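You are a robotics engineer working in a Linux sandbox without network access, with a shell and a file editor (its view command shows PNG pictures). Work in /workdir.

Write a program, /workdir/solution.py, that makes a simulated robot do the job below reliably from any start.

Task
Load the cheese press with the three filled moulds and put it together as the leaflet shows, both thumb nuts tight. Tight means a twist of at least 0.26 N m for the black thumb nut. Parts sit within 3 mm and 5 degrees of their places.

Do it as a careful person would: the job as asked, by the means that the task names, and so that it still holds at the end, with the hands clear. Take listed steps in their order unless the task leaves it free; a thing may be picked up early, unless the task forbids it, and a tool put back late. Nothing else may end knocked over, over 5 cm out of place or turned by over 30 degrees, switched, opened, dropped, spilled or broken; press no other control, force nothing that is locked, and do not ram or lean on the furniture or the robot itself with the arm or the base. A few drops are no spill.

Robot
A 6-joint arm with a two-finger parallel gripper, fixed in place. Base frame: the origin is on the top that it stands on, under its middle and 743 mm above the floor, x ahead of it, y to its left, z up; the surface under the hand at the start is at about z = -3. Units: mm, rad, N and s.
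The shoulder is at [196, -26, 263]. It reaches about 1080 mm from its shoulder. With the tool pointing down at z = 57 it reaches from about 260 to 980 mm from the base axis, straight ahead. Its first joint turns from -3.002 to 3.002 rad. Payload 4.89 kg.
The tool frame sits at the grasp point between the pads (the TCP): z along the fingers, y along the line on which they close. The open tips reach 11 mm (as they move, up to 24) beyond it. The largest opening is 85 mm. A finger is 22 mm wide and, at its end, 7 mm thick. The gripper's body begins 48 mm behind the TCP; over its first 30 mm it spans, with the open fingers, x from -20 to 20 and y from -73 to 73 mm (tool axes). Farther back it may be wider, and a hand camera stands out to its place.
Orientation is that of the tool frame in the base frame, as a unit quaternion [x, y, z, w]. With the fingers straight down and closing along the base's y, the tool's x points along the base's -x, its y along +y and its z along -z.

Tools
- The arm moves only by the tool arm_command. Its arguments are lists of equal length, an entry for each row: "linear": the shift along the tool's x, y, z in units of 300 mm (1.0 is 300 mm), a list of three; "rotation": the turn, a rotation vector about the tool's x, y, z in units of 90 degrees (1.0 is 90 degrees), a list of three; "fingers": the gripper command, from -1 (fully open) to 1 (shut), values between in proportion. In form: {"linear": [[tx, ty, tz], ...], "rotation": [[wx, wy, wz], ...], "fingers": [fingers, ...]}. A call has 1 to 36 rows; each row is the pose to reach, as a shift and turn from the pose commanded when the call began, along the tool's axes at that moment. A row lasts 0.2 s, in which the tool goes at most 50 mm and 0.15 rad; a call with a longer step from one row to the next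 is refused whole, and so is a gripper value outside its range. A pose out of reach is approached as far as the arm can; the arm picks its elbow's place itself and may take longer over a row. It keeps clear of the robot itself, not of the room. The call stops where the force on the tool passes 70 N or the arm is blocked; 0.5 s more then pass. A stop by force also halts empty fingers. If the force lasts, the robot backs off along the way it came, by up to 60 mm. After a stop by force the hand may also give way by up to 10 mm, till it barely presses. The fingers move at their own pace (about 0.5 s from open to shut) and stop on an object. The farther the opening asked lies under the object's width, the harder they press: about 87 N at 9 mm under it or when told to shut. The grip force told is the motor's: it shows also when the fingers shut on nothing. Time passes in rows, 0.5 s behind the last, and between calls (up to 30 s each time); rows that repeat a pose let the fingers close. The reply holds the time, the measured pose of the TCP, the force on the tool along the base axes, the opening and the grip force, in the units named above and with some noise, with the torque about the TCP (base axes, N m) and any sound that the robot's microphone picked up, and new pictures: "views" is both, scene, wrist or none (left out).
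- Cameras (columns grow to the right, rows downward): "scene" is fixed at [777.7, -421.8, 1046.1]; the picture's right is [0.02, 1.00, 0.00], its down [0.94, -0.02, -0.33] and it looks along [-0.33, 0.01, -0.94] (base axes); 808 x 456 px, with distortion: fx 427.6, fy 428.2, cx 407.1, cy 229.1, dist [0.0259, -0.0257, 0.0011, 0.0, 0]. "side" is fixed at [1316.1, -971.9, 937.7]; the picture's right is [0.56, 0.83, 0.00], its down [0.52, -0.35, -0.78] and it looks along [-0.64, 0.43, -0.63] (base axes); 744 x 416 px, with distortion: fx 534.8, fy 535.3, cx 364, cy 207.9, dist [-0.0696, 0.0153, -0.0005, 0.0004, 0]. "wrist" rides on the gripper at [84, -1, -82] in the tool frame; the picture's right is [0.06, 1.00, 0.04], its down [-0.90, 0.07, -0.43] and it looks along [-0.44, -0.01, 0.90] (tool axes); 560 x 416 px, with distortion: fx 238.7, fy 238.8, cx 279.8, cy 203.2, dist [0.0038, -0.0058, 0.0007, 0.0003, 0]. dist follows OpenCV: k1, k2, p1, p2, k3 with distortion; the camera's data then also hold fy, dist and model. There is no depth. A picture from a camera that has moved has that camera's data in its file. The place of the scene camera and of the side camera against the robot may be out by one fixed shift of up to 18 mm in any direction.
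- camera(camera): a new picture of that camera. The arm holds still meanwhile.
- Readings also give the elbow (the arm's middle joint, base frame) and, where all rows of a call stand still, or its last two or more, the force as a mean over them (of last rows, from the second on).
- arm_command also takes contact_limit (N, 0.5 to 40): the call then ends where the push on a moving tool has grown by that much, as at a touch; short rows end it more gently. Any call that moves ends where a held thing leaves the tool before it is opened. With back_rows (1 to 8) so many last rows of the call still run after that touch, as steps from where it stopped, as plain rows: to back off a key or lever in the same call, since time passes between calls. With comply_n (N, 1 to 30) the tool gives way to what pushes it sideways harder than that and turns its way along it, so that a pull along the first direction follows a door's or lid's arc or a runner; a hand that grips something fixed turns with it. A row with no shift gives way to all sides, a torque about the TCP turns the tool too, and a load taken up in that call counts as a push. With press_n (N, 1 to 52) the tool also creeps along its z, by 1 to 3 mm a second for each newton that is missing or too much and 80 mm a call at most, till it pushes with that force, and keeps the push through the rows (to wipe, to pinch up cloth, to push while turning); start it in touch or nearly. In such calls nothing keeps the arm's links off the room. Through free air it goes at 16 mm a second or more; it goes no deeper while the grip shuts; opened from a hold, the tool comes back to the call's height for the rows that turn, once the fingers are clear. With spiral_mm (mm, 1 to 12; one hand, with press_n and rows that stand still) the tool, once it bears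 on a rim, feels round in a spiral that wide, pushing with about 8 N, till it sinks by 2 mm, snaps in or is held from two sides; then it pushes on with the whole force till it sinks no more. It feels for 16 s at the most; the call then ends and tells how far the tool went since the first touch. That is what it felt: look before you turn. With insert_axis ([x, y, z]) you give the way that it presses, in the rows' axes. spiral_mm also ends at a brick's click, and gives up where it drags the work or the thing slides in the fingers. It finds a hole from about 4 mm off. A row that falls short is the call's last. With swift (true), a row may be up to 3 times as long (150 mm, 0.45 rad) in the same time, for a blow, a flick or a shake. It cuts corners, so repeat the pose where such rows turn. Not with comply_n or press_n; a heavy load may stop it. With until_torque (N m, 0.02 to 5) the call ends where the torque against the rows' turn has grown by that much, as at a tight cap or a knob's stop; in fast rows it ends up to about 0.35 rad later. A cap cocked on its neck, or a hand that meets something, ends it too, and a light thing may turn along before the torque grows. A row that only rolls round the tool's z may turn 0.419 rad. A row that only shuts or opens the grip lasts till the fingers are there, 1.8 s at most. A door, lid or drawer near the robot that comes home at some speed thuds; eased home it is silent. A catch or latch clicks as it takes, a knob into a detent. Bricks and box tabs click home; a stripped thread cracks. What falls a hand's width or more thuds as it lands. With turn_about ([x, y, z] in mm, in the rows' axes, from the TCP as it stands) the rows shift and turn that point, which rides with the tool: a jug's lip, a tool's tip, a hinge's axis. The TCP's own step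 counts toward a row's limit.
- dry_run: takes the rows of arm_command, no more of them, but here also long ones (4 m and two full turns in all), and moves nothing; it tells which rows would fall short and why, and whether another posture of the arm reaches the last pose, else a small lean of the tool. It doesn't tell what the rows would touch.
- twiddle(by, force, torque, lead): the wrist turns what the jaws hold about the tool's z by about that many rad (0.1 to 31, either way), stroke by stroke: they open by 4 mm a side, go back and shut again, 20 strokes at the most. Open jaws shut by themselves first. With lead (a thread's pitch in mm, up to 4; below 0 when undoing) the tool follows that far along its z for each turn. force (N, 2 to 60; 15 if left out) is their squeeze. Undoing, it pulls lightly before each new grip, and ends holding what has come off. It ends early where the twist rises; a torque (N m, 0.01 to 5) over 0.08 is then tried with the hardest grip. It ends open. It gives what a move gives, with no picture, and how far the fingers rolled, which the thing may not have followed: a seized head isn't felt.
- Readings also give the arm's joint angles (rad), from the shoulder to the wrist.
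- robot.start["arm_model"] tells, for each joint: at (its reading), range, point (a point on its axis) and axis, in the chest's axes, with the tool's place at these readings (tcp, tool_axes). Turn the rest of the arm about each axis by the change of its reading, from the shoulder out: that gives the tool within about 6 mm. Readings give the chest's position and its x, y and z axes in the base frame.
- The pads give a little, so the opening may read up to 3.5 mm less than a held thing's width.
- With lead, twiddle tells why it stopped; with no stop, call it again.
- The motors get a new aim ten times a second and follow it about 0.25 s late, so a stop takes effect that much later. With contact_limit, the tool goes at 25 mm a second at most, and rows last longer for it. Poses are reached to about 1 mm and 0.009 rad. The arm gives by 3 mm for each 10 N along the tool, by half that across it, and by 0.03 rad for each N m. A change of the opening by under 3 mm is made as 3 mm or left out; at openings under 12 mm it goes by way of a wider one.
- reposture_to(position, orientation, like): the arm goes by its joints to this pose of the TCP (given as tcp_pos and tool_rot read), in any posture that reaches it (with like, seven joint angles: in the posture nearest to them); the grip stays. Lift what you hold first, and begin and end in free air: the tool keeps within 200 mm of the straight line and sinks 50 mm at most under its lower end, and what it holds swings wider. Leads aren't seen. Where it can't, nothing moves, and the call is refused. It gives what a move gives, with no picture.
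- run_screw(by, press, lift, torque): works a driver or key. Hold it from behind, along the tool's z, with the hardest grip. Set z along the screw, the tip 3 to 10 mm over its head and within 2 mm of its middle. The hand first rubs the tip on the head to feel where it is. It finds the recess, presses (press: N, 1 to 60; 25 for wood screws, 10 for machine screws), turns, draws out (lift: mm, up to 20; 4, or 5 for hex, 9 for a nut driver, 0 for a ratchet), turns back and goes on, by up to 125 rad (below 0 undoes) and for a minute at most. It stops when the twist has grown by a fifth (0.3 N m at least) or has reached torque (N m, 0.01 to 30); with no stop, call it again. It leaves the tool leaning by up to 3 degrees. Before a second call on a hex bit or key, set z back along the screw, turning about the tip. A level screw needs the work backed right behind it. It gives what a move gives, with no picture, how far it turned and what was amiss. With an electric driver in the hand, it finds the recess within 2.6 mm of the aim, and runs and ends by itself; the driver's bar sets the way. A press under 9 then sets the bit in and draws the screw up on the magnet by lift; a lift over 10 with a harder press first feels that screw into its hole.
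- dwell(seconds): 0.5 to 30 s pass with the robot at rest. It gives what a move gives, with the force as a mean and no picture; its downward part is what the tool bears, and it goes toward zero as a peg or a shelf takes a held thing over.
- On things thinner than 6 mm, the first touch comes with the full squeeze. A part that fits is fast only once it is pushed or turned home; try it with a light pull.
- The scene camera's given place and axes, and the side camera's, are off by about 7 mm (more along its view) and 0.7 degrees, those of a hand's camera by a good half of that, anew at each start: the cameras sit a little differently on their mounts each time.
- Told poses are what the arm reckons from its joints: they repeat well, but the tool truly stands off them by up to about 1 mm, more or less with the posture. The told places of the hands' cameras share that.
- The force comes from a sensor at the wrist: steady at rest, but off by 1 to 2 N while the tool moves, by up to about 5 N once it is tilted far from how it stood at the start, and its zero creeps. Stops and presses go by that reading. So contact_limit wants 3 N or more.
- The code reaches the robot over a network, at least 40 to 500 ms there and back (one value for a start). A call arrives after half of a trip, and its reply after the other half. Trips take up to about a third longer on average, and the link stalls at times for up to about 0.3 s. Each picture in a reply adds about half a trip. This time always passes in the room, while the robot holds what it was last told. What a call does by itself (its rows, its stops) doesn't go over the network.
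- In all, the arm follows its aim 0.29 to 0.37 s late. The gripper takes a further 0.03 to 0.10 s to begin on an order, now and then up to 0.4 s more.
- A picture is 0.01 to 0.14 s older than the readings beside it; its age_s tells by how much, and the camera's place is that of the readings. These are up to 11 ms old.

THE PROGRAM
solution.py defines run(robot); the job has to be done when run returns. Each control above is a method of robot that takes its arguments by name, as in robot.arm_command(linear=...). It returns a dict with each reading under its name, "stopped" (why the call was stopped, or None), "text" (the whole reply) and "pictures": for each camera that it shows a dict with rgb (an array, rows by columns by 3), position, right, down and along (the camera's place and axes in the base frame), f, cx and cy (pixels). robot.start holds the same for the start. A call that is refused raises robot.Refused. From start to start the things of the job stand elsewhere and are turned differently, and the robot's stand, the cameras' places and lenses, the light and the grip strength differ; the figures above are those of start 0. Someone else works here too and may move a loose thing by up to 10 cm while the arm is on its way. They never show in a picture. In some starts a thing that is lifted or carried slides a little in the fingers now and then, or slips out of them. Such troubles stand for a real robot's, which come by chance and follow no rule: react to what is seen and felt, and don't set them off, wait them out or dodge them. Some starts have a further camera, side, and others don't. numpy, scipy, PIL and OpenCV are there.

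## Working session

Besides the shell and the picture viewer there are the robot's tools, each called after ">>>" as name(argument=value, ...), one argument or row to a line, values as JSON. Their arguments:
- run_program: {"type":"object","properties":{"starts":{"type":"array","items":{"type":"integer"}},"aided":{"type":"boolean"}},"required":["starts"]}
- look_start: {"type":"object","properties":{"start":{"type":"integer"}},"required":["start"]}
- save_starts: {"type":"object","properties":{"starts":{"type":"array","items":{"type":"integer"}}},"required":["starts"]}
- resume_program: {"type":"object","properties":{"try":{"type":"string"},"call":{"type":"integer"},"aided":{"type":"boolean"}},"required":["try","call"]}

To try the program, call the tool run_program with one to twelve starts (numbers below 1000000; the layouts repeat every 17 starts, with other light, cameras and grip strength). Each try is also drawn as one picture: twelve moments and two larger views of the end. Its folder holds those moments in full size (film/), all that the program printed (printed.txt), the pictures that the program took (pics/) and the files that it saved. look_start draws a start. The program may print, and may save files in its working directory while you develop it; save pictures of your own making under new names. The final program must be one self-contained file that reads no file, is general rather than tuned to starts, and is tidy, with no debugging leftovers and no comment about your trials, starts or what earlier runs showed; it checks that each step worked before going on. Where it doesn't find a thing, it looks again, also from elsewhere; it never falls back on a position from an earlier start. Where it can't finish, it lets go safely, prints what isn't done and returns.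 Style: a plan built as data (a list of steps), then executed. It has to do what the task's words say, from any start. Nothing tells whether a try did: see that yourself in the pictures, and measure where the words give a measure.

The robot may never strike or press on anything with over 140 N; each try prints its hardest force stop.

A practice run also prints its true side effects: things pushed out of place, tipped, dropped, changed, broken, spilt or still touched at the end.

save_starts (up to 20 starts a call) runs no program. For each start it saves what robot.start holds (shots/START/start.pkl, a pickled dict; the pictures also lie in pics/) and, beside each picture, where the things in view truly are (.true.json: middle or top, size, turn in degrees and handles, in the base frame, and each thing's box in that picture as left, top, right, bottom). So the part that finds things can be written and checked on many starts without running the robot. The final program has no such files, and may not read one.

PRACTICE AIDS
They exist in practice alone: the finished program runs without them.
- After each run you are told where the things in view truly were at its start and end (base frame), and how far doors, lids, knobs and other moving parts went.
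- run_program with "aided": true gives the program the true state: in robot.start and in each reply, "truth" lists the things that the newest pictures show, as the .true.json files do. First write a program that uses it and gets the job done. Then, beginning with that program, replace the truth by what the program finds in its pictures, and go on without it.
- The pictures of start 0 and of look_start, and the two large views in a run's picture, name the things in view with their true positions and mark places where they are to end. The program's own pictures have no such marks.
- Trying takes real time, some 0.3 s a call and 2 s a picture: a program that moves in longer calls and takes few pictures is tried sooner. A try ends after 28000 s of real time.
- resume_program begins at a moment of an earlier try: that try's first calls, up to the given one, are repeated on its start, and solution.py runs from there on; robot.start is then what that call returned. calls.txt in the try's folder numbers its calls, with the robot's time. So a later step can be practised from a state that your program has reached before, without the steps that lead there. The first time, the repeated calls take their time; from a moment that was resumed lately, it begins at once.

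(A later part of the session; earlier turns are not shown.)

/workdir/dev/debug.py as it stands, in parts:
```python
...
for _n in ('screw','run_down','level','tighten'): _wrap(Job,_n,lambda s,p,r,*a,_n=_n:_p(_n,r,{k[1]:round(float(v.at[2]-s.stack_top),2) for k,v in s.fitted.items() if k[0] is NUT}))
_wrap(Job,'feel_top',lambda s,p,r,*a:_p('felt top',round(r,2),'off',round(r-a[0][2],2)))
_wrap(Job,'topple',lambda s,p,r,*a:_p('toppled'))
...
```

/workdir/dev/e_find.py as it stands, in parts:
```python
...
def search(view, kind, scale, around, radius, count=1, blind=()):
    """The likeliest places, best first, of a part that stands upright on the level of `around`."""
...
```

>>> run_program(
  starts=[31,33,34,35,42,47,49,37],
)

```text
start 31: the program ran to its end; ended at 1031 s after 547 calls; force stops 0; side effects: none; picture: runs/021_start31/film.png
truly, at the start (base frame, mm): cheese press base middle [534.0, -418.0, 72.0], turned 9.0 degrees; filled cheese mould middle [493.0, -829.0, 27.0], turned -102.0 degrees; blue follower middle [692.0, -812.0, 13.0], turned 6.0 degrees; filled cheese mould middle [486.0, -759.0, 27.0], turned -65.0 degrees; blue follower middle [577.0, -777.0, 17.0], turned -90.0 degrees; filled cheese mould middle [452.0, -687.0, 27.0], turned -4.0 degrees; blue follower middle [536.0, -656.0, 17.0], turned 5.0 degrees; wooden press bar middle [522.0, -145.0, 19.0], turned -170.0 degrees; steel top bar middle [502.0, -93.0, 15.0], turned -175.0 degrees; white drip block middle [530.0, -207.0, 11.0], turned -173.0 degrees; red spring middle [377.0, 9.0, 10.0], turned -19.0 degrees; red spring middle [462.0, -51.0, 17.0], turned 91.0 degrees; black thumb nut middle [547.0, -4.0, 15.0], turned 46.0 degrees; black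 thumb nut middle [638.0, 33.0, 7.0], turned -98.0 degrees; press parts board middle [505.0, -128.0, 5.0], turned 99.0 degrees
truly, at the end (base frame, mm): cheese press base middle [532.0, -419.0, 72.0], turned 5.0 degrees; filled cheese mould middle [594.0, -414.0, 40.0], turned -77.0 degrees; blue follower middle [595.0, -414.0, 70.0], turned 31.0 degrees; filled cheese mould middle [469.0, -425.0, 40.0], turned 0.0 degrees; blue follower middle [469.0, -425.0, 70.0], turned 105.0 degrees; filled cheese mould middle [532.0, -420.0, 40.0], turned -9.0 degrees; blue follower middle [531.0, -419.0, 70.0], turned 10.0 degrees; wooden press bar middle [532.0, -420.0, 95.0], turned -175.0 degrees; steel top bar middle [532.0, -420.0, 135.0], turned -175.0 degrees; white drip block middle [532.0, -420.0, 13.0], turned -175.0 degrees; red spring middle [419.0, -430.0, 117.0], turned 17.0 degrees; red spring middle [643.0, -410.0, 117.0], turned 46.0 degrees; black thumb nut middle [419.0, -429.0, 149.0], turned -90.0 degrees; black thumb nut middle [644.0, -409.0, 150.0], turned 133.0 degrees; cheese press leaflet middle [217.0, -467.0, 123.0], turned 85.0 degrees
The press is loaded and put together, and both thumb nuts are tight.

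start 33: the program ran to its end; ended at 1191 s after 578 calls; force stops 0; side effects: none; picture: runs/021_start33/film.png
truly, at the start (base frame, mm): cheese press base middle [534.0, -373.0, 82.0], turned -93.0 degrees; filled cheese mould middle [531.0, -755.0, 32.0], turned 32.0 degrees; blue follower middle [687.0, -749.0, 16.0], turned -80.0 degrees; filled cheese mould middle [693.0, -616.0, 28.0], turned 165.0 degrees; blue follower middle [609.0, -669.0, 20.0], turned 142.0 degrees; filled cheese mould middle [511.0, -623.0, 32.0], turned -5.0 degrees; blue follower middle [585.0, -587.0, 20.0], turned 9.0 degrees; wooden press bar middle [602.0, -70.0, 23.0], turned -1.0 degrees; steel top bar middle [589.0, 3.0, 18.0], turned -179.0 degrees; white drip block middle [583.0, -145.0, 14.0], turned -2.0 degrees; red spring middle [412.0, -141.0, 13.0], turned -60.0 degrees; red spring middle [553.0, 79.0, 21.0], turned -12.0 degrees; black thumb nut middle [606.0, 65.0, 18.0], turned -11.0 degrees; black thumb nut middle [706.0, 78.0, 18.0], turned -82.0 degrees; cheese press leaflet middle [278.0, -435.0, 119.0], turned 86.0 degrees
truly, at the end (base frame, mm): cheese press base middle [536.0, -372.0, 82.0], turned -93.0 degrees; filled cheese mould middle [540.0, -302.0, 46.0], turned -141.0 degrees; blue follower middle [541.0, -302.0, 81.0], turned -4.0 degrees; filled cheese mould middle [532.0, -443.0, 46.0], turned 60.0 degrees; blue follower middle [532.0, -442.0, 80.0], turned 142.0 degrees; filled cheese mould middle [536.0, -372.0, 46.0], turned 12.0 degrees; blue follower middle [536.0, -372.0, 81.0], turned 15.0 degrees; wooden press bar middle [536.0, -372.0, 109.0], turned 87.0 degrees; steel top bar middle [536.0,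 -372.0, 153.0], turned -93.0 degrees; white drip block middle [536.0, -373.0, 16.0], turned -93.0 degrees; red spring middle [543.0, -247.0, 134.0], turned -64.0 degrees; red spring middle [528.0, -499.0, 133.0], turned -157.0 degrees; black thumb nut middle [543.0, -246.0, 170.0], turned 19.0 degrees; black thumb nut middle [528.0, -499.0, 169.0], turned -11.0 degrees; press parts board middle [590.0, -42.0, 7.0], turned 93.0 degrees; cheese press leaflet middle [278.0, -435.0, 119.0], turned 86.0 degrees
Stopped: a thumb nut does not run down its post. Not done: mount thumb nut, level thumb nut, tighten thumb nut, tighten thumb nut, tighten thumb nut, tighten thumb nut, stand back.

start 34: the program ran to its end; ended at 1155 s after 646 calls; force stops 0; side effects: none; picture: runs/021_start34/film.png
truly, at the start (base frame, mm): cheese press base middle [534.0, -468.0, 74.0], turned -167.0 degrees; filled cheese mould middle [458.0, -822.0, 29.0], turned -68.0 degrees; blue follower middle [531.0, -853.0, 19.0], turned 170.0 degrees; filled cheese mould middle [484.0, -746.0, 29.0], turned 70.0 degrees; blue follower middle [551.0, -782.0, 19.0], turned -124.0 degrees; filled cheese mould middle [488.0, -662.0, 29.0], turned 152.0 degrees; blue follower middle [561.0, -666.0, 19.0], turned 115.0 degrees; wooden press bar middle [585.0, -199.0, 21.0], turned 0.0 degrees; steel top bar middle [594.0, -133.0, 16.0], turned -179.0 degrees; white drip block middle [595.0, -262.0, 13.0], turned -4.0 degrees; red spring middle [443.0, 48.0, 12.0], turned 72.0 degrees; red spring middle [523.0, -62.0, 19.0], turned 76.0 degrees; black thumb nut middle [612.0, -6.0, 9.0], turned 19.0 degrees; black thumb nut middle [676.0, -89.0, 16.0], turned 25.0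 degrees; press parts board middle [589.0, -166.0, 7.0], turned 86.0 degrees
truly, at the end (base frame, mm): cheese press base middle [526.0, -485.0, 74.0], turned 163.0 degrees; filled cheese mould middle [586.0, -504.0, 42.0], turned -94.0 degrees; blue follower middle [586.0, -505.0, 72.0], turned 154.0 degrees; filled cheese mould middle [465.0, -467.0, 42.0], turned -9.0 degrees; blue follower middle [465.0, -467.0, 72.0], turned 40.0 degrees; filled cheese mould middle [526.0, -486.0, 42.0], turned 155.0 degrees; blue follower middle [526.0, -487.0, 72.0], turned 89.0 degrees; wooden press bar middle [526.0, -486.0, 97.0], turned -17.0 degrees; steel top bar middle [525.0, -486.0, 137.0], turned 163.0 degrees; white drip block middle [525.0, -485.0, 15.0], turned -17.0 degrees; red spring middle [634.0, -517.0, 120.0], turned -25.0 degrees; red spring middle [416.0, -453.0, 120.0], turned 109.0 degrees; black thumb nut middle [416.0, -453.0, 152.0], turned 135.0 degrees; black thumb nut middle [635.0, -518.0, 152.0], turned 130.0 degrees; cheese press leaflet middle [221.0, -453.0, 124.0], turned 100.0 degrees
The press is loaded and put together, and both thumb nuts are tight.

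start 35: the program ran to its end; ended at 970 s after 568 calls; force stops 0; side effects: none; picture: runs/021_start35/film.png
truly, at the start (base frame, mm): cheese press base middle [641.0, -163.0, 72.0], turned 149.0 degrees; filled cheese mould middle [331.0, -360.0, 25.0], turned 162.0 degrees; blue follower middle [468.0, -496.0, 10.0], turned 139.0 degrees; filled cheese mould middle [477.0, -244.0, 25.0], turned 107.0 degrees; blue follower middle [422.0, -361.0, 14.0], turned 165.0 degrees; filled cheese mould middle [403.0, -269.0, 25.0], turned -89.0 degrees; blue follower middle [588.0, -368.0, 10.0], turned 82.0 degrees; wooden press bar middle [844.0, 103.0, 17.0], turned -46.0 degrees; steel top bar middle [892.0, 123.0, 12.0], turned 132.0 degrees; white drip block middle [777.0, 52.0, 8.0], turned -55.0 degrees; red spring middle [914.0, 288.0, 7.0], turned 115.0 degrees; red spring middle [933.0, 184.0, 15.0], turned 155.0 degrees; black thumb nut middle [948.0, 129.0, 12.0], turned 109.0 degrees; black thumb nut middle [1008.0, 103.0, 12.0], turned -19.0 degrees; cheese press leaflet middle [391.0, 49.0, 123.0], turned 37.0 degrees; press parts board middle [861.0, 99.0, 2.0], turned 38.0 degrees
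truly, at the end (base frame, mm): cheese press base middle [641.0, -162.0, 72.0], turned 149.0 degrees; filled cheese mould middle [699.0, -195.0, 38.0], turned 11.0 degrees; blue follower middle [699.0, -195.0, 71.0], turned -82.0 degrees; filled cheese mould middle [584.0, -128.0, 38.0], turned -54.0 degrees; blue follower middle [585.0, -128.0, 71.0], turned 94.0 degrees; filled cheese mould middle [642.0, -161.0, 38.0], turned -59.0 degrees; blue follower middle [642.0, -161.0, 71.0], turned 101.0 degrees; wooden press bar middle [642.0, -162.0, 97.0], turned -30.0 degrees; steel top bar middle [642.0, -161.0, 139.0], turned 149.0 degrees; white drip block middle [642.0, -161.0, 10.0], turned -31.0 degrees; red spring middle [539.0, -101.0, 121.0], turned 74.0 degrees; red spring middle [745.0, -223.0, 120.0], turned 35.0 degrees; black thumb nut middle [744.0, -223.0, 154.0], turned -4.0 degrees; black thumb nut middle [538.0, -100.0, 155.0], turned -8.0 degrees; steel curd tray middle [429.0, -304.0, -2.0], turned 60.0 degrees; cheese press leaflet middle [394.0, 37.0, 123.0], turned 39.0 degrees
The press is loaded and put together, and both thumb nuts are tight.

start 42: the program ran to its end; ended at 910 s after 459 calls; force stops 0; side effects: none; picture: runs/021_start42/film.png
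truly, at the start (base frame, mm): cheese press base middle [565.0, -439.0, 73.0], turned -175.0 degrees; filled cheese mould middle [537.0, -755.0, 28.0], turned -123.0 degrees; blue follower middle [611.0, -755.0, 18.0], turned 33.0 degrees; filled cheese mould middle [733.0, -744.0, 24.0], turned -130.0 degrees; blue follower middle [712.0, -546.0, 14.0], turned -107.0 degrees; filled cheese mould middle [529.0, -593.0, 28.0], turned 55.0 degrees; blue follower middle [602.0, -586.0, 18.0], turned -80.0 degrees; wooden press bar middle [526.0, -114.0, 20.0], turned -9.0 degrees; steel top bar middle [541.0, -49.0, 16.0], turned 171.0 degrees; white drip block middle [583.0, -202.0, 12.0], turned -179.0 degrees; red spring middle [427.0, 84.0, 11.0], turned 12.0 degrees; red spring middle [488.0, 10.0, 19.0], turned -60.0 degrees; black thumb nut middle [571.0, -2.0, 16.0], turned 122.0 degrees; black thumb nut middle [622.0, 19.0, 16.0], turned -75.0 degrees; cheese press leaflet middle [288.0, -509.0, 122.0], turned 91.0 degrees; press parts board middle [538.0, -88.0, 6.0], turned 89.0 degrees
truly, at the end (base frame, mm): cheese press base middle [565.0, -439.0, 73.0], turned -175.0 degrees; filled cheese mould middle [503.0, -443.0, 41.0], turned 82.0 degrees; blue follower middle [628.0, -433.0, 72.0], turned 157.0 degrees; filled cheese mould middle [629.0, -433.0, 41.0], turned -94.0 degrees; blue follower middle [503.0, -444.0, 72.0], turned 27.0 degrees; filled cheese mould middle [565.0, -438.0, 41.0], turned 79.0 degrees; blue follower middle [566.0, -439.0, 72.0], turned -75.0 degrees; wooden press bar middle [565.0, -438.0, 97.0], turned 5.0 degrees; steel top bar middle [540.0, -49.0, 16.0], turned 170.0 degrees; white drip block middle [566.0,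 -438.0, 14.0], turned -175.0 degrees; red spring middle [678.0, -429.0, 120.0], turned -44.0 degrees; red spring middle [450.0, -448.0, 120.0], turned -6.0 degrees; black thumb nut middle [571.0, -2.0, 16.0], turned 122.0 degrees; black thumb nut middle [622.0, 19.0, 16.0], turned -75.0 degrees; press parts board middle [538.0, -88.0, 6.0], turned 89.0 degrees
Stopped: the arm fell short of a pose. Not done: fit steel bar, feel stack, mount thumb nut, mount thumb nut, level thumb nut, tighten thumb nut, tighten thumb nut, tighten thumb nut, tighten thumb nut, stand back.

start 47: the program ran to its end; ended at 1082 s after 546 calls; force stops 0; side effects: press nut was turned back after it was tightened; picture: runs/021_start47/film.png
truly, at the start (base frame, mm): cheese press base middle [605.0, -356.0, 81.0], turned -32.0 degrees; filled cheese mould middle [611.0, -721.0, 28.0], turned -116.0 degrees; blue follower middle [682.0, -679.0, 16.0], turned 149.0 degrees; filled cheese mould middle [642.0, -617.0, 28.0], turned -47.0 degrees; blue follower middle [735.0, -547.0, 12.0], turned -63.0 degrees; filled cheese mould middle [556.0, -574.0, 28.0], turned -26.0 degrees; blue follower middle [617.0, -549.0, 16.0], turned -96.0 degrees; wooden press bar middle [584.0, -73.0, 20.0], turned -8.0 degrees; steel top bar middle [590.0, -21.0, 14.0], turned 176.0 degrees; white drip block middle [589.0, -169.0, 10.0], turned 0.0 degrees; red spring middle [483.0, 62.0, 18.0], turned 27.0 degrees; red spring middle [528.0, 37.0, 18.0], turned -163.0 degrees; black thumb nut middle [637.0, 49.0, 14.0], turned 38.0 degrees; black thumb nut middle [720.0, 35.0, 14.0], turned 122.0 degrees; cheese press leaflet middle [295.0, -435.0, 118.0], turned 105.0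 degrees
truly, at the end (base frame, mm): cheese press base middle [605.0, -356.0, 81.0], turned -33.0 degrees; filled cheese mould middle [668.0, -395.0, 43.0], turned -68.0 degrees; blue follower middle [544.0, -317.0, 79.0], turned 66.0 degrees; filled cheese mould middle [545.0, -316.0, 44.0], turned 151.0 degrees; blue follower middle [606.0, -356.0, 79.0], turned -55.0 degrees; filled cheese mould middle [606.0, -355.0, 44.0], turned -8.0 degrees; blue follower middle [668.0, -396.0, 79.0], turned 12.0 degrees; wooden press bar middle [605.0, -355.0, 110.0], turned -32.0 degrees; steel top bar middle [606.0, -356.0, 157.0], turned 148.0 degrees; white drip block middle [606.0, -356.0, 12.0], turned 147.0 degrees; red spring middle [494.0, -286.0, 139.0], turned 49.0 degrees; red spring middle [717.0, -426.0, 133.0], turned 162.0 degrees; black thumb nut middle [494.0, -285.0, 177.0], turned 155.0 degrees; black thumb nut middle [716.0, -426.0, 171.0], turned -115.0 degrees; cheese press leaflet middle [295.0, -435.0, 118.0], turned 105.0 degrees; press parts board middle [586.0, -64.0, 3.0], turned 85.0 degrees
Stopped: a thumb nut does not run down its post. Not done: mount thumb nut, level thumb nut, tighten thumb nut, tighten thumb nut, tighten thumb nut, tighten thumb nut, stand back.

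start 49: the program ran to its end; ended at 1061 s after 507 calls; force stops 0; side effects: none; picture: runs/021_start49/film.png
truly, at the start (base frame, mm): cheese press base middle [538.0, -329.0, 79.0], turned -167.0 degrees; filled cheese mould middle [436.0, -711.0, 33.0], turned 1.0 degrees; blue follower middle [532.0, -682.0, 22.0], turned 46.0 degrees; filled cheese mould middle [497.0, -594.0, 33.0], turned -120.0 degrees; blue follower middle [669.0, -619.0, 18.0], turned -41.0 degrees; filled cheese mould middle [529.0, -535.0, 33.0], turned -126.0 degrees; blue follower middle [663.0, -538.0, 18.0], turned -24.0 degrees; wooden press bar middle [522.0, -58.0, 25.0], turned -7.0 degrees; steel top bar middle [522.0, 8.0, 20.0], turned -2.0 degrees; white drip block middle [508.0, -168.0, 15.0], turned -5.0 degrees; red spring middle [398.0, 57.0, 23.0], turned 119.0 degrees; red spring middle [654.0, 122.0, 15.0], turned -85.0 degrees; black thumb nut middle [584.0, 68.0, 20.0], turned -135.0 degrees; black thumb nut middle [633.0, 83.0, 20.0], turned -100.0 degrees; cheese press leaflet middle [270.0, -482.0, 130.0], turned 93.0 degrees; steel curd tray middle [495.0, -620.0, 6.0], turned 93.0 degrees
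truly, at the end (base frame, mm): cheese press base middle [538.0, -329.0, 79.0], turned -167.0 degrees; filled cheese mould middle [602.0, -314.0, 46.0], turned -77.0 degrees; blue follower middle [539.0, -329.0, 78.0], turned 59.0 degrees; filled cheese mould middle [475.0, -343.0, 46.0], turned 23.0 degrees; blue follower middle [602.0, -314.0, 78.0], turned -158.0 degrees; filled cheese mould middle [538.0, -328.0, 46.0], turned -103.0 degrees; blue follower middle [474.0, -344.0, 78.0], turned 79.0 degrees; wooden press bar middle [539.0, -328.0, 104.0], turned 13.0 degrees; steel top bar middle [538.0, -329.0, 145.0], turned 13.0 degrees; white drip block middle [538.0, -329.0, 18.0], turned 13.0 degrees; red spring middle [652.0, -302.0, 128.0], turned 72.0 degrees; red spring middle [424.0, -354.0, 126.0], turned -43.0 degrees; black thumb nut middle [424.0, -355.0, 160.0], turned -28.0 degrees; black thumb nut middle [652.0, -303.0, 161.0], turned 51.0 degrees; press parts board middle [523.0, -27.0, 10.0], turned 92.0 degrees; steel curd tray middle [495.0, -620.0, 6.0], turned 93.0 degrees
Stopped: a thumb nut does not run down its post. Not done: mount thumb nut, level thumb nut, tighten thumb nut, tighten thumb nut, tighten thumb nut, tighten thumb nut, stand back.

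start 37: the program ran to its end; ended at 1047 s after 485 calls; force stops 0; side effects: none; picture: runs/021_start37/film.png
truly, at the start (base frame, mm): cheese press base middle [524.0, -297.0, 87.0], turned -54.0 degrees; filled cheese mould middle [201.0, -513.0, 35.0], turned 161.0 degrees; blue follower middle [204.0, -577.0, 23.0], turned 73.0 degrees; filled cheese mould middle [275.0, -496.0, 35.0], turned 76.0 degrees; blue follower middle [295.0, -640.0, 19.0], turned -102.0 degrees; filled cheese mould middle [302.0, -392.0, 35.0], turned 28.0 degrees; blue follower middle [430.0, -517.0, 19.0], turned 59.0 degrees; wooden press bar middle [705.0, -123.0, 26.0], turned -50.0 degrees; steel top bar middle [756.0, -81.0, 21.0], turned -50.0 degrees; white drip block middle [643.0, -160.0, 17.0], turned -50.0 degrees; red spring middle [758.0, 175.0, 16.0], turned -145.0 degrees; red spring middle [856.0, -57.0, 24.0], turned 158.0 degrees; black thumb nut middle [718.0, 36.0, 21.0], turned -171.0 degrees; black thumb nut middle [862.0, -129.0, 21.0], turned -120.0 degrees; steel curd tray middle [267.0, -486.0, 4.0], turned 38.0 degrees
truly, at the end (base frame, mm): cheese press base middle [523.0, -297.0, 87.0], turned -53.0 degrees; filled cheese mould middle [566.0, -355.0, 50.0], turned 98.0 degrees; blue follower middle [480.0, -239.0, 85.0], turned -160.0 degrees; filled cheese mould middle [480.0, -239.0, 50.0], turned -147.0 degrees; blue follower middle [523.0, -296.0, 85.0], turned -65.0 degrees; filled cheese mould middle [524.0, -297.0, 50.0], turned 55.0 degrees; blue follower middle [566.0, -354.0, 85.0], turned -24.0 degrees; wooden press bar middle [522.0, -297.0, 116.0], turned -53.0 degrees; steel top bar middle [523.0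, -297.0, 162.0], turned 127.0 degrees; white drip block middle [523.0, -297.0, 19.0], turned -53.0 degrees; red spring middle [602.0, -402.0, 139.0], turned -109.0 degrees; red spring middle [444.0, -193.0, 144.0], turned 115.0 degrees; black thumb nut middle [445.0, -192.0, 182.0], turned -138.0 degrees; black thumb nut middle [601.0, -401.0, 177.0], turned -124.0 degrees; cheese press leaflet middle [395.0, -4.0, 122.0], turned 52.0 degrees; press parts board middle [723.0, -108.0, 10.0], turned 40.0 degrees
Stopped: a thumb nut does not run down its post. Not done: mount thumb nut, level thumb nut, tighten thumb nut, tighten thumb nut, tighten thumb nut, tighten thumb nut, stand back.
```

```bash
cd /workdir; python3 tmp/story.py runs/021_* | cut -c1-260; for s in 31 33 34 35 37 47 49; do echo "== $s"; grep -h "felt top\|\] screw\|\] level\|\] tighten\|\] thread" runs/021_start$s/dbg.txt | sed 's/ [0-9]*s\]/]/; s/felt top/ft/; s/-122.0/A/; s/122.0/B/' | tr '\n' ' '; echo; done
```

```text
== runs/021_start31
 [190] fit spring -122.0: low-3.2
 [389] tighten thumb nut -122.0: refind!
 [469] tighten thumb nut 122.0: refind!
 [503] tighten thumb nut -122.0: refind!
 [523] tighten thumb nut 122.0: refind! 
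 real 1690 cpu 80
== runs/021_start33
 [65] fit mould -68.0: ic- s ih(0,0.96)
 [213] fit spring -122.0: slide
 [356] mount thumb nut 122.0: low3.3 refind= refind! refind= refind= <493 umb nut does not run down its post> s ih(1,0.60) ia(1,0.60) refind= refind= <576 umb nut does not run down its post> 
 real 1704 cpu 116
== runs/021_start34
 [66] fit mould -68.0: low22.3 low22.4 low22.4 low22.3 low22.3 low22.4 refind= low22.0 low22.4 low22.2 low22.3 low22.1 low22.2 low22.3 low22.2 low22.4 low22.4 low22.2 low22.4 refind= low25.0 low24.6 low24.5 low24.7 low24.7 <172 mould sticks on its way in> s ih
 [306] fit spring -122.0: low-3.5
 [351] fit steel bar 0.0: ic(5,0.56)
 [384] mount thumb nut -122.0: low2.6
 [445] mount thumb nut 122.0: low2.8
 [517] tighten thumb nut -122.0: refind!
 [561] tighten thumb nut 122.0: refind!
 [584] tighten thumb nut -122.0: refind!
 [623] tighten thumb nut 122.0: refind! 
 real 1830 cpu 99
== runs/021_start35
 [258] mount thumb nut -122.0: low3.0
 [334] mount thumb nut 122.0: low2.8
 [536] tighten thumb nut -122.0: refind! 
 real 1657 cpu 60
== runs/021_start37
 [45] fit mould 0.0: slide low3.4
 [69] fit mould -68.0: slide low3.8
 [93] fit mould 68.0: slide
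 [197] fit spring -122.0: low-2.7
 [332] mount thumb nut 122.0: <413 umb nut does not run down its post> s ih(0,0.68) ia(0,0.68) <483 umb nut does not run down its post> 
 real 1407 cpu 77
== runs/021_start42
 [25] fit drip block 0.0: SLIP <38 drip block has left the fingers> s ih(0,0.88) slide
 [114] fit mould 68.0: low7.9 low8.1 low8.1 low7.8 low7.8 low8.1 refind= low7.8 low7.7 low7.7 low7.7 low14.2 low7.7 low7.7 low7.7 low7.7 low7.6 low16.4 low14.3 refind= slide low3.2
 [339] fit steel bar 0.0: SLIP <352 steel bar has left the fingers> s ih- ih- s ih(174,0.71) ia(174,0.69) <391 arm fell short of a pose> ia(173,0.70) <402 arm fell short of a pose> ia(174,0.70) <413 arm fell short of a pose> ia(174,0.70) <424 arm fell short of
 real 1135 cpu 147
== runs/021_start47
 [25] fit drip block 0.0: low4.3 refind= slide
 [223] fit spring -122.0: ic(1,0.76)
 [299] mount thumb nut -122.0: nothread <323 thumb nut sticks on its way in> s ih(1,0.67) ia(1,0.66)
 [393] mount thumb nut 122.0: low4.5 <474 umb nut does not run down its post> s ih(0,0.59) ia(1,0.65) <544 umb nut does not run down its post> 
 real 1565 cpu 102
== runs/021_start49
 [25] fit drip block 0.0: ic(10,0.83)
 [174] fit wooden bar 0.0: low63.7
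 [222] fit spring 122.0: refind=
 [253] fit steel bar 0.0: low15.5 low16.4 low15.8 low15.8 low17.5
 [291] mount thumb nut -122.0: nothread
 [358] mount thumb nut 122.0: <440 umb nut does not run down its post> s ih(0,0.67) ia(0,0.67) <505 umb nut does not run down its post> 
 real 1528 cpu 88
== 31
[23] ft 5.31 off 2.05 [257] ft 138.61 off -0.31 [278] thread True [-3.3  0.5  1. ] [293] screw True {A: 3.5} [298] ft 166.61 off 1.85 [318] screw True {A: 1.0} [323] ft 162.61 off 0.35 [344] thread True [-0.6 -0.5 -3.5] [354] screw True {A: 1.35, B: 3.5} [359] ft 166.11 off 1.35 [379] screw True {A: 1.35, B: 1.0} [384] ft 162.81 off 0.55 [389] screw False {A: 1.35, B: 1.42} [389] level None {A: 1.35, B: 1.42} [469] tighten None {A: 1.35, B: 1.42} [503] tighten None {A: 1.35, B: 1.42} [523] tighten None {A: 1.35, B: 1.42} [546] tighten None {A: 1.35, B: 1.42} 
== 33
[23] ft 7.31 off 1.32 [283] ft 156.41 off -0.48 [305] thread True [-4.2  1.1 -2.6] [320] screw True {A: 3.5} [325] ft 188.41 off 3.13 [351] screw False {A: 1.51} [356] ft 183.21 off -0.07 [378] thread True [-1.   1.2 -2.8] [393] screw True {A: 1.43, B: 3.5} [398] ft 189.01 off 3.73 [419] screw False {A: 1.43, B: 2.82} [424] ft 184.61 off 0.02 [439] screw False {A: 1.43, B: 2.7} [444] ft 184.31 off -0.17 [469] screw False {A: 1.43, B: 2.52} [474] ft 184.31 off 0.01 [488] screw False {A: 1.43, B: 2.52} [493] ft 184.11 off -0.18 [513] screw True {A: 1.43, B: 0.97} [518] ft 184.41 off 1.66 [523] screw False {A: 1.43, B: 2.62} [528] ft 184.41 off 0.01 [542] screw False {A: 1.43, B: 2.62} [547] ft 184.11 off -0.29 [561] screw False {A: 1.43, B: 2.33} [566] ft 184.31 off 0.21 [571] screw False {A: 1.43, B: 2.52} [576] ft 184.21 off -0.08 
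== 34
[23] ft 7.21 off 1.6 [384] ft 141.51 off 0.54 [405] thread True [-4.5  1.8 -3.2] [410] screw True {A: 3.5} [415] ft 170.51 off 2.82 [440] screw True {A: 1.0} [445] ft 165.51 off 0.33 [467] thread True [ 2.3  3.3 -4.5] [477] screw True {A: 1.32, B: 3.5} [482] ft 170.31 off 2.62 [507] screw False {A: 1.32, B: 1.23} [512] ft 165.71 off 0.29 [517] screw False {A: 1.32, B: 1.5} [517] level None {A: 1.32, B: 1.5} [561] tighten None {A: 1.32, B: 1.5} [584] tighten None {A: 1.32, B: 1.5} [623] tighten None {A: 1.32, B: 1.5} [645] tighten None {A: 1.32, B: 1.5} 
== 35
[23] ft 1.61 off 0.8 [258] ft 142.71 off -0.39 [279] thread True [-0.9  0.  -0.9] [294] screw True {A: 3.5} [299] ft 173.51 off 3.31 [329] screw True {A: 1.0} [334] ft 168.11 off 0.41 [356] thread True [-3.  -2.4 -1.1] [371] screw True {A: 1.41, B: 3.5} [376] ft 173.01 off 2.81 [396] screw False {A: 1.41, B: 1.81} [401] ft 168.51 off 0.0 [406] screw False {A: 1.41, B: 1.7} [411] ft 168.41 off 0.01 [416] screw False {A: 1.41, B: 1.66} [416] level None {A: 1.41, B: 1.66} [525] tighten None {A: 1.41, B: 1.66} [536] tighten None {A: 1.41, B: 1.66} [556] tighten None {A: 1.41, B: 1.66} [567] tighten None {A: 1.41, B: 1.66} 
== 37
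[23] ft 9.81 off 1.35 [266] ft 163.81 off -0.45 [287] thread True [-0.4  0.6 -1.3] [302] screw True {A: 3.5} [307] ft 196.01 off 2.52 [327] screw False {A: 1.51} [332] ft 191.01 off -0.5 [353] thread True [-2.2  3.8  0.1] [368] screw False {A: 1.01, B: 3.84} [373] ft 196.81 off 2.98 [378] screw False {A: 1.01, B: 6.66} [383] ft 196.71 off 0.05 [388] screw False {A: 1.01, B: 6.7} [393] ft 196.71 off 0.02 [398] screw False {A: 1.01, B: 6.71} [403] ft 196.71 off 0.01 [408] screw False {A: 1.01, B: 6.71} [413] ft 196.81 off 0.11 [438] screw False {A: 1.01, B: 4.92} [443] ft 196.51 off 1.59 [448] screw False {A: 1.01, B: 6.51} [453] ft 196.61 off 0.11 [458] screw False {A: 1.01, B: 6.61} [463] ft 196.81 off 0.21 [468] screw False {A: 1.01, B: 6.81} [473] ft 196.41 off -0.39 [478] screw False {A: 1.01, B: 6.4} [483] ft 196.61 off 0.21 
== 47
[23] ft 3.21 off 0.84 [299] ft 158.51 off -0.32 [320] thread False [-3.34  1.3  -3.24] [358] screw True {A: 3.5} [363] ft 191.21 off 2.81 [388] screw True {A: 1.0} [393] ft 185.61 off -0.29 [414] thread True [-4.6  1.3 -1.2] [429] screw False {A: 0.71, B: 4.01} [434] ft 192.31 off 3.41 [439] screw False {A: 0.71, B: 7.4} [444] ft 192.41 off 0.11 [449] screw False {A: 0.71, B: 7.45} [454] ft 192.51 off 0.16 [459] screw False {A: 0.71, B: 7.6} [464] ft 192.51 off 0.01 [469] screw False {A: 0.71, B: 7.6} [474] ft 192.21 off -0.29 [499] screw False {A: 0.71, B: 5.73} [504] ft 192.01 off 1.38 [509] screw False {A: 0.71, B: 7.05} [514] ft 192.21 off 0.25 [519] screw False {A: 0.71, B: 7.29} [524] ft 192.21 off 0.02 [529] screw False {A: 0.71, B: 7.3} [534] ft 192.21 off 0.01 [539] screw False {A: 0.71, B: 7.29} [544] ft 192.21 off 0.02 
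== 49
[23] ft 9.81 off 2.26 [291] ft 147.91 off -0.41 [311] thread False [-0.36  0.29 -0.21] [318] thread True [-1.   0.7 -3.8] [323] screw True {A: 3.5} [328] ft 177.21 off 2.32 [353] screw True {A: 1.0} [358] ft 172.61 off 0.22 [380] thread True [ 0.   1.1 -1. ] [385] screw True {A: 1.22, B: 3.5} [390] ft 177.21 off 2.32 [405] screw False {A: 1.22, B: 2.42} [410] ft 174.01 off 0.2 [415] screw False {A: 1.22, B: 2.6} [420] ft 174.01 off 0.02 [425] screw False {A: 1.22, B: 2.55} [430] ft 173.91 off -0.03 [435] screw False {A: 1.22, B: 2.5} [440] ft 173.91 off 0.02 [460] screw True {A: 1.22, B: 1.04} [465] ft 173.91 off 1.48 [470] screw False {A: 1.22, B: 2.49} [475] ft 173.81 off -0.07 [480] screw False {A: 1.22, B: 2.26} [485] ft 173.61 off -0.04 [490] screw False {A: 1.22, B: 2.21} [495] ft 173.71 off 0.11 [500] screw False {A: 1.22, B: 2.31} [505] ft 173.71 off 0.01 
```

```bash
cd /workdir && cat > tmp/tw.py <<'E'
import sys,re
a,b=int(sys.argv[2]),int(sys.argv[3]); out=[]
for l in open('runs/'+sys.argv[1]+'/dbg.txt'):
    m=re.match(r'\[(\d+) (\d+)s\] (.*)',l)
    if m and a<=int(m[1])<=b:
        t=m[3]; k=re.search(r'\. (\d+) (\{.*\})? *\[(.*?)\] roll (\S+) F \[(.*?)\] M \[(.*?)\] o (\S+) (\S+)( STOP)?',t)
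        if k:
            p=eval(k[3]); F=eval(k[5]); M=eval(k[6])
            out.append(f"{m[1]}:r{float(k[4]):.2f} z{p[2]:.1f} o{float(k[7]):.0f} F{F[0]:.0f},{F[1]:.0f},{F[2]:.0f} M{M[2]:.2f}"+('S' if k[9] else '')+' |')
        else: out.append('\n'+m[1]+' '+re.sub(r'\s+',' ',t)[:110]+'\n')
print(' '.join(out).replace('\n \n','\n'))
E
python3 tmp/tw.py 021_start34 500 650
```

```text
500:r-2.82 z176.8 o45 F1,1,-1 M-0.02 | 501:r-2.82 z177.0 o34 F-0,-3,-0 M-0.01 | 502:r2.88 z176.1 o34 F1,1,2 M0.03 | 503:r2.87 z175.5 o44 F2,0,0 M-0.02 | 504:r2.87 z176.2 o44 F1,0,-0 M-0.02 | 505:r-2.82 z175.7 o44 F2,-0,-0 M-0.03 | 506:r-2.82 z176.0 o33 F-1,-3,-0 M-0.02 | 507:r-1.06 z175.9 o33 F4,-3,-0 M-0.09S | 
507 screw False {-122.0: 1.32, 122.0: 1.23}
 508:r-1.07 z175.9 o43 F1,0,-0 M-0.02 | 509:r-1.07 z221.0 o43 F1,0,0 M-0.03 | 510:r-2.62 z206.7 o14 F-0,0,-0 M-0.02 | 511:r-2.62 z189.4 o14 F0,0,1 M0.00S | 512:r-2.62 z214.3 o14 F1,0,-0 M-0.02 | 
512 felt top 165.71 off 0.29
512 run_down None {-122.0: 1.32, 122.0: 1.52}
512 === STEP level thumb nut 122.0 real 1397
 513:r-2.83 z221.2 o44 F1,0,-0 M-0.02 | 
514  base True d [0.57 0.61 0. ] r [0. 0. 0.07] sc 0.43 [0.43, 0.55]
 515:r-2.83 z176.4 o44 F0,1,1 M-0.02 | 516:r-2.83 z176.8 o34 F-4,-1,3 M-0.04 | 517:r-2.73 z176.6 o33 F-5,-1,1 M-0.08S | 
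517 screw False {-122.0: 1.32, 122.0: 1.5}
517 level None {-122.0: 1.32, 122.0: 1.5}
517 === STEP tighten thumb nut -122.0 real 1412
 518:r-2.75 z177.0 o44 F2,0,-0 M-0.02 | 519:r-2.74 z221.8 o44 F1,0,0 M-0.02 | 520:r-2.83 z220.0 o44 F1,0,0 M-0.02 | 521:r-2.82 z221.0 o44 F1,1,-0 M-0.02 | 523:r-2.81 z248.1 o85 F1,1,-1 M0.00 | 525:r-1.31 z248.2 o85 F2,1,-0 M-0.01 | 527:r0.41 z247.5 o85 F0,0,0 M-0.02 | 529:r2.03 z247.7 o85 F-0,1,-0 M0.00 | 
530 refind check_base False d [-2.97 13.07 0. ] r [ 0. 0. -6.76] sc 0.40
530  base False d [-3.63 15.08 0. ] r [ 0. 0. -8.29] sc 0.31 [0.31, 0.4]
 531:r-2.82 z221.7 o45 F1,0,-0 M-0.01 | 
532  base True d [-0.26 -0.21 0. ] r [0. 0. 0.18] sc 0.61 [0.61, 0.61]
 533:r-2.82 z175.9 o45 F1,0,0 M0.00 | 534:r-2.83 z176.3 o33 F2,-1,-0 M0.16 | 535:r-2.82 z176.5 o33 F-11,-2,10 M-0.10 | 536:r-2.81 z176.6 o33 F-5,-3,7 M0.08 | 537:r-2.79 z176.7 o33 F-9,-3,8 M0.02 | 538:r-2.77 z176.8 o33 F-1,-5,5 M0.17 | 539:r-2.71 z176.8 o33 F-7,1,12 M0.06 | 540:r-2.65 z176.8 o33 F-7,-6,6 M0.16 | 541:r-2.60 z176.7 o33 F-10,-2,10 M0.06 | 542:r-2.53 z176.8 o33 F-11,3,15 M0.01 | 543:r-2.39 z176.8 o33 F-2,-2,7 M0.21 | 544:r-2.36 z176.8 o33 F-16,8,18 M-0.06 | 545:r-2.35 z176.8 o33 F-8,1,7 M0.19 | 546:r-2.32 z176.8 o33 F-2,-2,4 M0.32 | 547:r-2.31 z176.8 o33 F-4,-1,5 M0.34 | 548:r-2.29 z176.8 o33 F-8,1,6 M0.25 | 
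549  press yaw -0.97 0.34
 550:r-2.27 z176.8 o33 F-15,8,16 M-0.04 | 551:r-2.24 z176.8 o33 F-12,3,12 M0.11 | 552:r-2.22 z176.8 o33 F-10,6,11 M0.18 | 553:r-2.17 z176.8 o33 F-8,5,9 M0.34 | 
554  press yaw -1.27 0.32
 555:r-2.15 z176.8 o33 F-11,8,14 M0.21 | 556:r-2.13 z176.8 o33 F-11,7,13 M0.12 | 557:r-2.11 z176.8 o33 F-4,3,8 M0.47 | 558:r-2.09 z176.8 o33 F-11,8,14 M0.27 | 
559  press yaw -2.81 0.46
 560:r-2.09 z176.6 o43 F0,-1,-1 M-0.01 | 561:r-2.07 z218.0 o44 F1,1,-0 M-0.01 | 
561 tighten None {-122.0: 1.32, 122.0: 1.5}
561 === STEP tighten thumb nut 122.0 real 1571
 562:r-2.82 z219.6 o44 F0,1,0 M0.00 | 563:r-2.83 z220.9 o44 F1,0,-0 M-0.01 | 565:r-2.70 z246.4 o85 F1,0,-0 M-0.01 | 567:r-1.19 z246.2 o85 F1,0,0 M0.00 | 569:r0.55 z247.3 o85 F0,1,0 M-0.02 | 571:r2.15 z248.2 o85 F1,0,-1 M-0.02 | 
572 refind check_base False d [-0.39 -4.52 0. ] r [ 0. 0. -2.78] sc 0.49
572  base False d [-0.4 -4.53 0. ] r [ 0. 0. -2.79] sc 0.49 [0.49, 0.49]
 573:r-2.83 z221.4 o45 F0,1,0 M-0.01 | 574:r-2.83 z221.4 o45 F0,1,0 M-0.01 | 
575  base True d [-0.16 -0.79 -0. ] r [ 0. 0. -0.09] sc 0.52 [0.52, 0.52]
 576:r-2.83 z176.3 o45 F1,-0,0 M0.01 | 577:r-2.83 z176.7 o34 F-5,-2,4 M-0.06 | 578:r-2.83 z176.7 o34 F-5,7,11 M-0.08 | 579:r-2.81 z176.7 o34 F-1,6,10 M0.03 | 580:r-2.79 z176.7 o34 F-1,6,10 M0.01 | 581:r-2.77 z176.7 o34 F-6,6,11 M-0.03 | 582:r-2.65 z176.6 o34 F3,-4,4 M1.20 | 583:r-2.65 z176.6 o44 F1,0,-1 M0.00 | 584:r-2.61 z218.0 o44 F1,1,-1 M-0.02 | 
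584 tighten None {-122.0: 1.32, 122.0: 1.5}
584 === STEP tighten thumb nut -122.0 real 1634
 585:r-2.83 z220.2 o44 F1,-0,-0 M0.01 | 587:r-2.66 z246.9 o85 F1,1,-1 M0.01 | 589:r-1.14 z247.5 o85 F1,0,-0 M0.01 | 591:r0.59 z247.5 o85 F-1,0,-1 M0.00 | 593:r2.19 z247.4 o85 F1,0,0 M0.01 | 
594 refind check_base False d [0.06 5.31 0. ] r [ 0. 0. -2.98] sc 0.47
594  base False d [0.03 5.34 0. ] r [ 0. 0. -3.02] sc 0.47 [0.47, 0.47]
 595:r-2.82 z220.6 o45 F1,1,0 M-0.01 | 
596  base True d [-0.8 -0.1 0. ] r [0. 0. 0.28] sc 0.61 [0.61, 0.61]
 597:r-2.82 z175.9 o45 F0,0,0 M0.01 | 598:r-2.83 z176.4 o33 F-8,2,5 M-0.08 | 599:r-2.83 z176.6 o33 F-5,1,7 M0.26 | 600:r-2.81 z176.7 o33 F-15,2,13 M-0.27 | 601:r-2.79 z176.9 o33 F-12,3,12 M0.05 | 602:r-2.77 z176.8 o33 F2,-7,1 M0.09 | 603:r-2.72 z176.8 o33 F-3,-4,4 M0.18 | 604:r-2.65 z176.8 o33 F-17,7,18 M0.18 | 605:r-2.60 z176.8 o33 F-0,-6,-0 M0.17 | 606:r-2.54 z176.8 o33 F-6,-2,0 M0.27 | 607:r-2.51 z176.8 o33 F-16,5,13 M0.00 | 608:r-2.49 z176.8 o33 F-4,-1,10 M-0.07 | 609:r-2.47 z176.7 o33 F-12,6,12 M0.13 | 610:r-2.42 z176.8 o33 F-1,-2,2 M0.27 | 611:r-2.39 z176.8 o33 F-6,0,2 M0.17 | 612:r-2.37 z176.8 o33 F1,-3,5 M0.03 | 613:r-2.35 z176.7 o33 F-6,1,12 M0.03 | 614:r-2.21 z176.7 o33 F-11,10,11 M0.47 | 615:r-2.18 z176.9 o33 F-9,7,8 M0.31 | 616:r-2.16 z176.8 o33 F-10,12,21 M0.06 | 
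617  press yaw nan 0.25
 618:r-2.15 z176.8 o33 F-13,13,19 M0.13 | 619:r-2.13 z176.8 o33 F-6,3,1 M0.49 | 620:r-2.11 z177.0 o33 F-1,1,5 M0.71 | 621:r-2.09 z177.0 o33 F-7,6,6 M0.60 | 622:r-2.09 z177.0 o44 F1,0,-0 M0.00 | 623:r-2.07 z217.8 o44 F0,-0,-0 M0.00 | 
623 tighten None {-122.0: 1.32, 122.0: 1.5}
623 === STEP tighten thumb nut 122.0 real 1770
 624:r-2.82 z220.3 o44 F0,-0,-0 M-0.01 | 626:r-2.62 z248.1 o85 F2,1,-0 M-0.01 | 628:r-1.08 z247.6 o85 F-0,-0,-0 M-0.01 | 630:r0.66 z247.4 o85 F1,1,-1 M0.00 | 632:r2.24 z248.3 o85 F0,0,-1 M-0.02 | 
633 refind check_base False d [ -4.5 -30.1 0. ] r [ 0. 0. 163.49] sc 0.37
633  base False d [ -4.5 -30.11 0. ] r [ 0. 0. 163.49] sc 0.37 [0.37, 0.37]
 634:r-2.69 z221.9 o44 F0,0,-0 M0.01 | 635:r-2.82 z220.8 o44 F1,0,-1 M0.01 | 
636  base True d [ 0.33 -0.13 0. ] r [ 0. 0. -0.] sc 0.53 [0.53, 0.53]
 637:r-2.82 z176.1 o44 F1,1,-0 M-0.01 | 638:r-2.82 z176.6 o34 F1,2,1 M-0.07 | 639:r-2.82 z176.6 o34 F1,4,6 M0.02 | 640:r-2.82 z176.7 o34 F4,2,4 M0.47 | 
641  press yaw -0.16 0.49
 642:r-2.81 z176.5 o34 F-1,-2,6 M0.71 | 643:r-2.81 z176.5 o34 F2,-1,4 M1.38 | 644:r-2.81 z176.5 o44 F1,0,-0 M0.00 | 645:r-2.77 z218.4 o44 F1,0,-1 M-0.01 | 
645 tighten None {-122.0: 1.32, 122.0: 1.5}
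645 === STEP stand back 0.0 real 1826
 646:r-0.34 z330.1 o85 F1,0,-0 M0.00 | 
646 real 1830 cpu 99
```

```bash
cd /workdir && cat > tmp/tstat.py <<'E'
import sys,re,numpy as np
for run in sys.argv[1:]:
    cur=None; print(run[5:],end=': ')
    def flush():
        if cur and len(cur)>1:
            a=np.array(cur); d=np.diff(a[:,0]); 
            print(f"[n{len(a)} turn{d[(d>0)&(d<.5)].sum():.1f} jit{np.abs(np.diff(a[1:,1:4],axis=0)).mean():.1f} Fz{a[1:,3].mean():.0f} M{a[-3:,4].mean():.2f}/{a[:,4].max():.2f} g{a[-1,5]:.0f}]",end=' ')
    for l in open(run+'/dbg.txt'):
        if 'STEP' in l: flush(); cur=[] if 'tighten' in l else None
        k=re.search(r'\. (\d+) (\{.*\})? *\[(.*?)\] roll (\S+) F \[(.*?)\] M \[(.*?)\] o (\S+) (\S+)( STOP)?',l)
        if k and cur is not None and float(k[8])>20: cur.append([float(k[4]),*eval(k[5]),eval(k[6])[2],float(k[8])])
    print()
E
python3 tmp/tstat.py runs/01[4-9]_* runs/021_* 2>/dev/null | grep "\[" | cut -c1-220
```

```text
017_start0: [n37 turn1.5 jit1.8 Fz1 M0.50/0.57 g75] [n30 turn1.2 jit2.6 Fz1 M0.53/0.56 g80] [n9 turn0.2 jit2.9 Fz1 M0.61/0.73 g77] 
017_start1: [n27 turn1.0 jit1.2 Fz2 M0.51/0.98 g87] [n40 turn1.3 jit4.1 Fz2 M0.51/0.61 g87] [n3 turn0.0 jit2.3 Fz0 M0.74/1.35 g82] 
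017_start15: [n55 turn1.7 jit0.6 Fz-0 M0.51/0.54 g40] [n32 turn0.9 jit0.9 Fz0 M0.55/0.59 g42] [n7 turn0.2 jit0.5 Fz0 M0.53/0.63 g44] 
017_start8: [n46 turn1.4 jit0.5 Fz-0 M0.53/0.57 g66] [n102 turn3.4 jit0.8 Fz0 M0.63/0.91 g62] [n3 turn0.0 jit1.9 Fz0 M0.36/0.58 g62] 
019_start10: [n26 turn0.9 jit0.6 Fz7 M0.61/0.71 g31] [n28 turn0.5 jit1.3 Fz6 M0.57/0.61 g29] [n8 turn0.1 jit0.5 Fz8 M0.56/0.59 g28] [n10 turn0.1 jit0.8 Fz9 M0.56/0.66 g29] 
019_start11: [n44 turn1.2 jit0.6 Fz6 M0.55/0.85 g70] [n12 turn0.2 jit1.0 Fz8 M0.61/0.64 g72] [n9 turn0.1 jit0.9 Fz5 M0.65/0.72 g67] [n8 turn0.1 jit0.8 Fz7 M0.59/0.70 g67] 
019_start3: [n87 turn2.3 jit1.0 Fz7 M0.35/0.61 g82] [n16 turn0.4 jit2.1 Fz8 M0.60/0.62 g78] [n6 turn0.1 jit3.6 Fz7 M0.75/0.94 g80] [n12 turn0.2 jit3.3 Fz10 M0.35/0.76 g78] 
019_start4: [n79 turn2.0 jit0.9 Fz7 M0.56/0.59 g63] [n52 turn1.0 jit1.6 Fz3 M0.61/0.68 g59] [n7 turn0.1 jit1.2 Fz8 M0.68/0.83 g60] [n6 turn0.0 jit0.5 Fz6 M0.63/0.66 g61] 
019_start5: [n81 turn1.8 jit1.9 Fz3 M0.58/0.59 g90] [n8 turn0.1 jit0.9 Fz8 M0.65/0.72 g87] [n5 turn0.0 jit1.2 Fz6 M0.55/0.70 g87] [n9 turn0.1 jit0.6 Fz6 M0.62/0.70 g85] 
019_start6: [n50 turn2.3 jit0.3 Fz5 M0.40/0.76 g59] [n4 turn0.0 jit2.8 Fz6 M0.40/0.99 g58] [n4 turn0.0 jit1.2 Fz6 M0.39/0.81 g58] [n4 turn0.0 jit2.2 Fz8 M0.22/0.80 g54] 
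019_start7: [n80 turn2.0 jit1.4 Fz6 M0.70/0.92 g71] [n40 turn0.8 jit2.8 Fz5 M0.58/0.70 g67] [n5 turn0.0 jit1.4 Fz6 M0.69/1.07 g71] [n8 turn0.1 jit1.8 Fz7 M0.57/0.75 g69] 
021_start31: [n63 turn3.3 jit0.9 Fz7 M0.68/1.25 g75] [n15 turn0.2 jit4.1 Fz8 M0.43/0.70 g75] [n4 turn0.0 jit3.1 Fz7 M0.48/0.78 g80] [n6 turn0.1 jit2.5 Fz4 M0.47/0.78 g79] 
021_start34: [n23 turn0.7 jit4.4 Fz10 M0.29/0.47 g92] [n6 turn0.2 jit3.1 Fz9 M0.39/1.20 g91] [n23 turn0.7 jit6.4 Fz8 M0.60/0.71 g83] [n5 turn0.0 jit2.7 Fz5 M0.85/1.38 g95] 
021_start35: [n88 turn1.7 jit3.5 Fz3 M0.57/0.62 g61] [n6 turn0.1 jit2.5 Fz8 M0.64/0.68 g66] [n4 turn0.0 jit1.1 Fz7 M0.44/0.80 g66] [n5 turn0.0 jit3.8 Fz7 M0.60/0.72 g64] 
```

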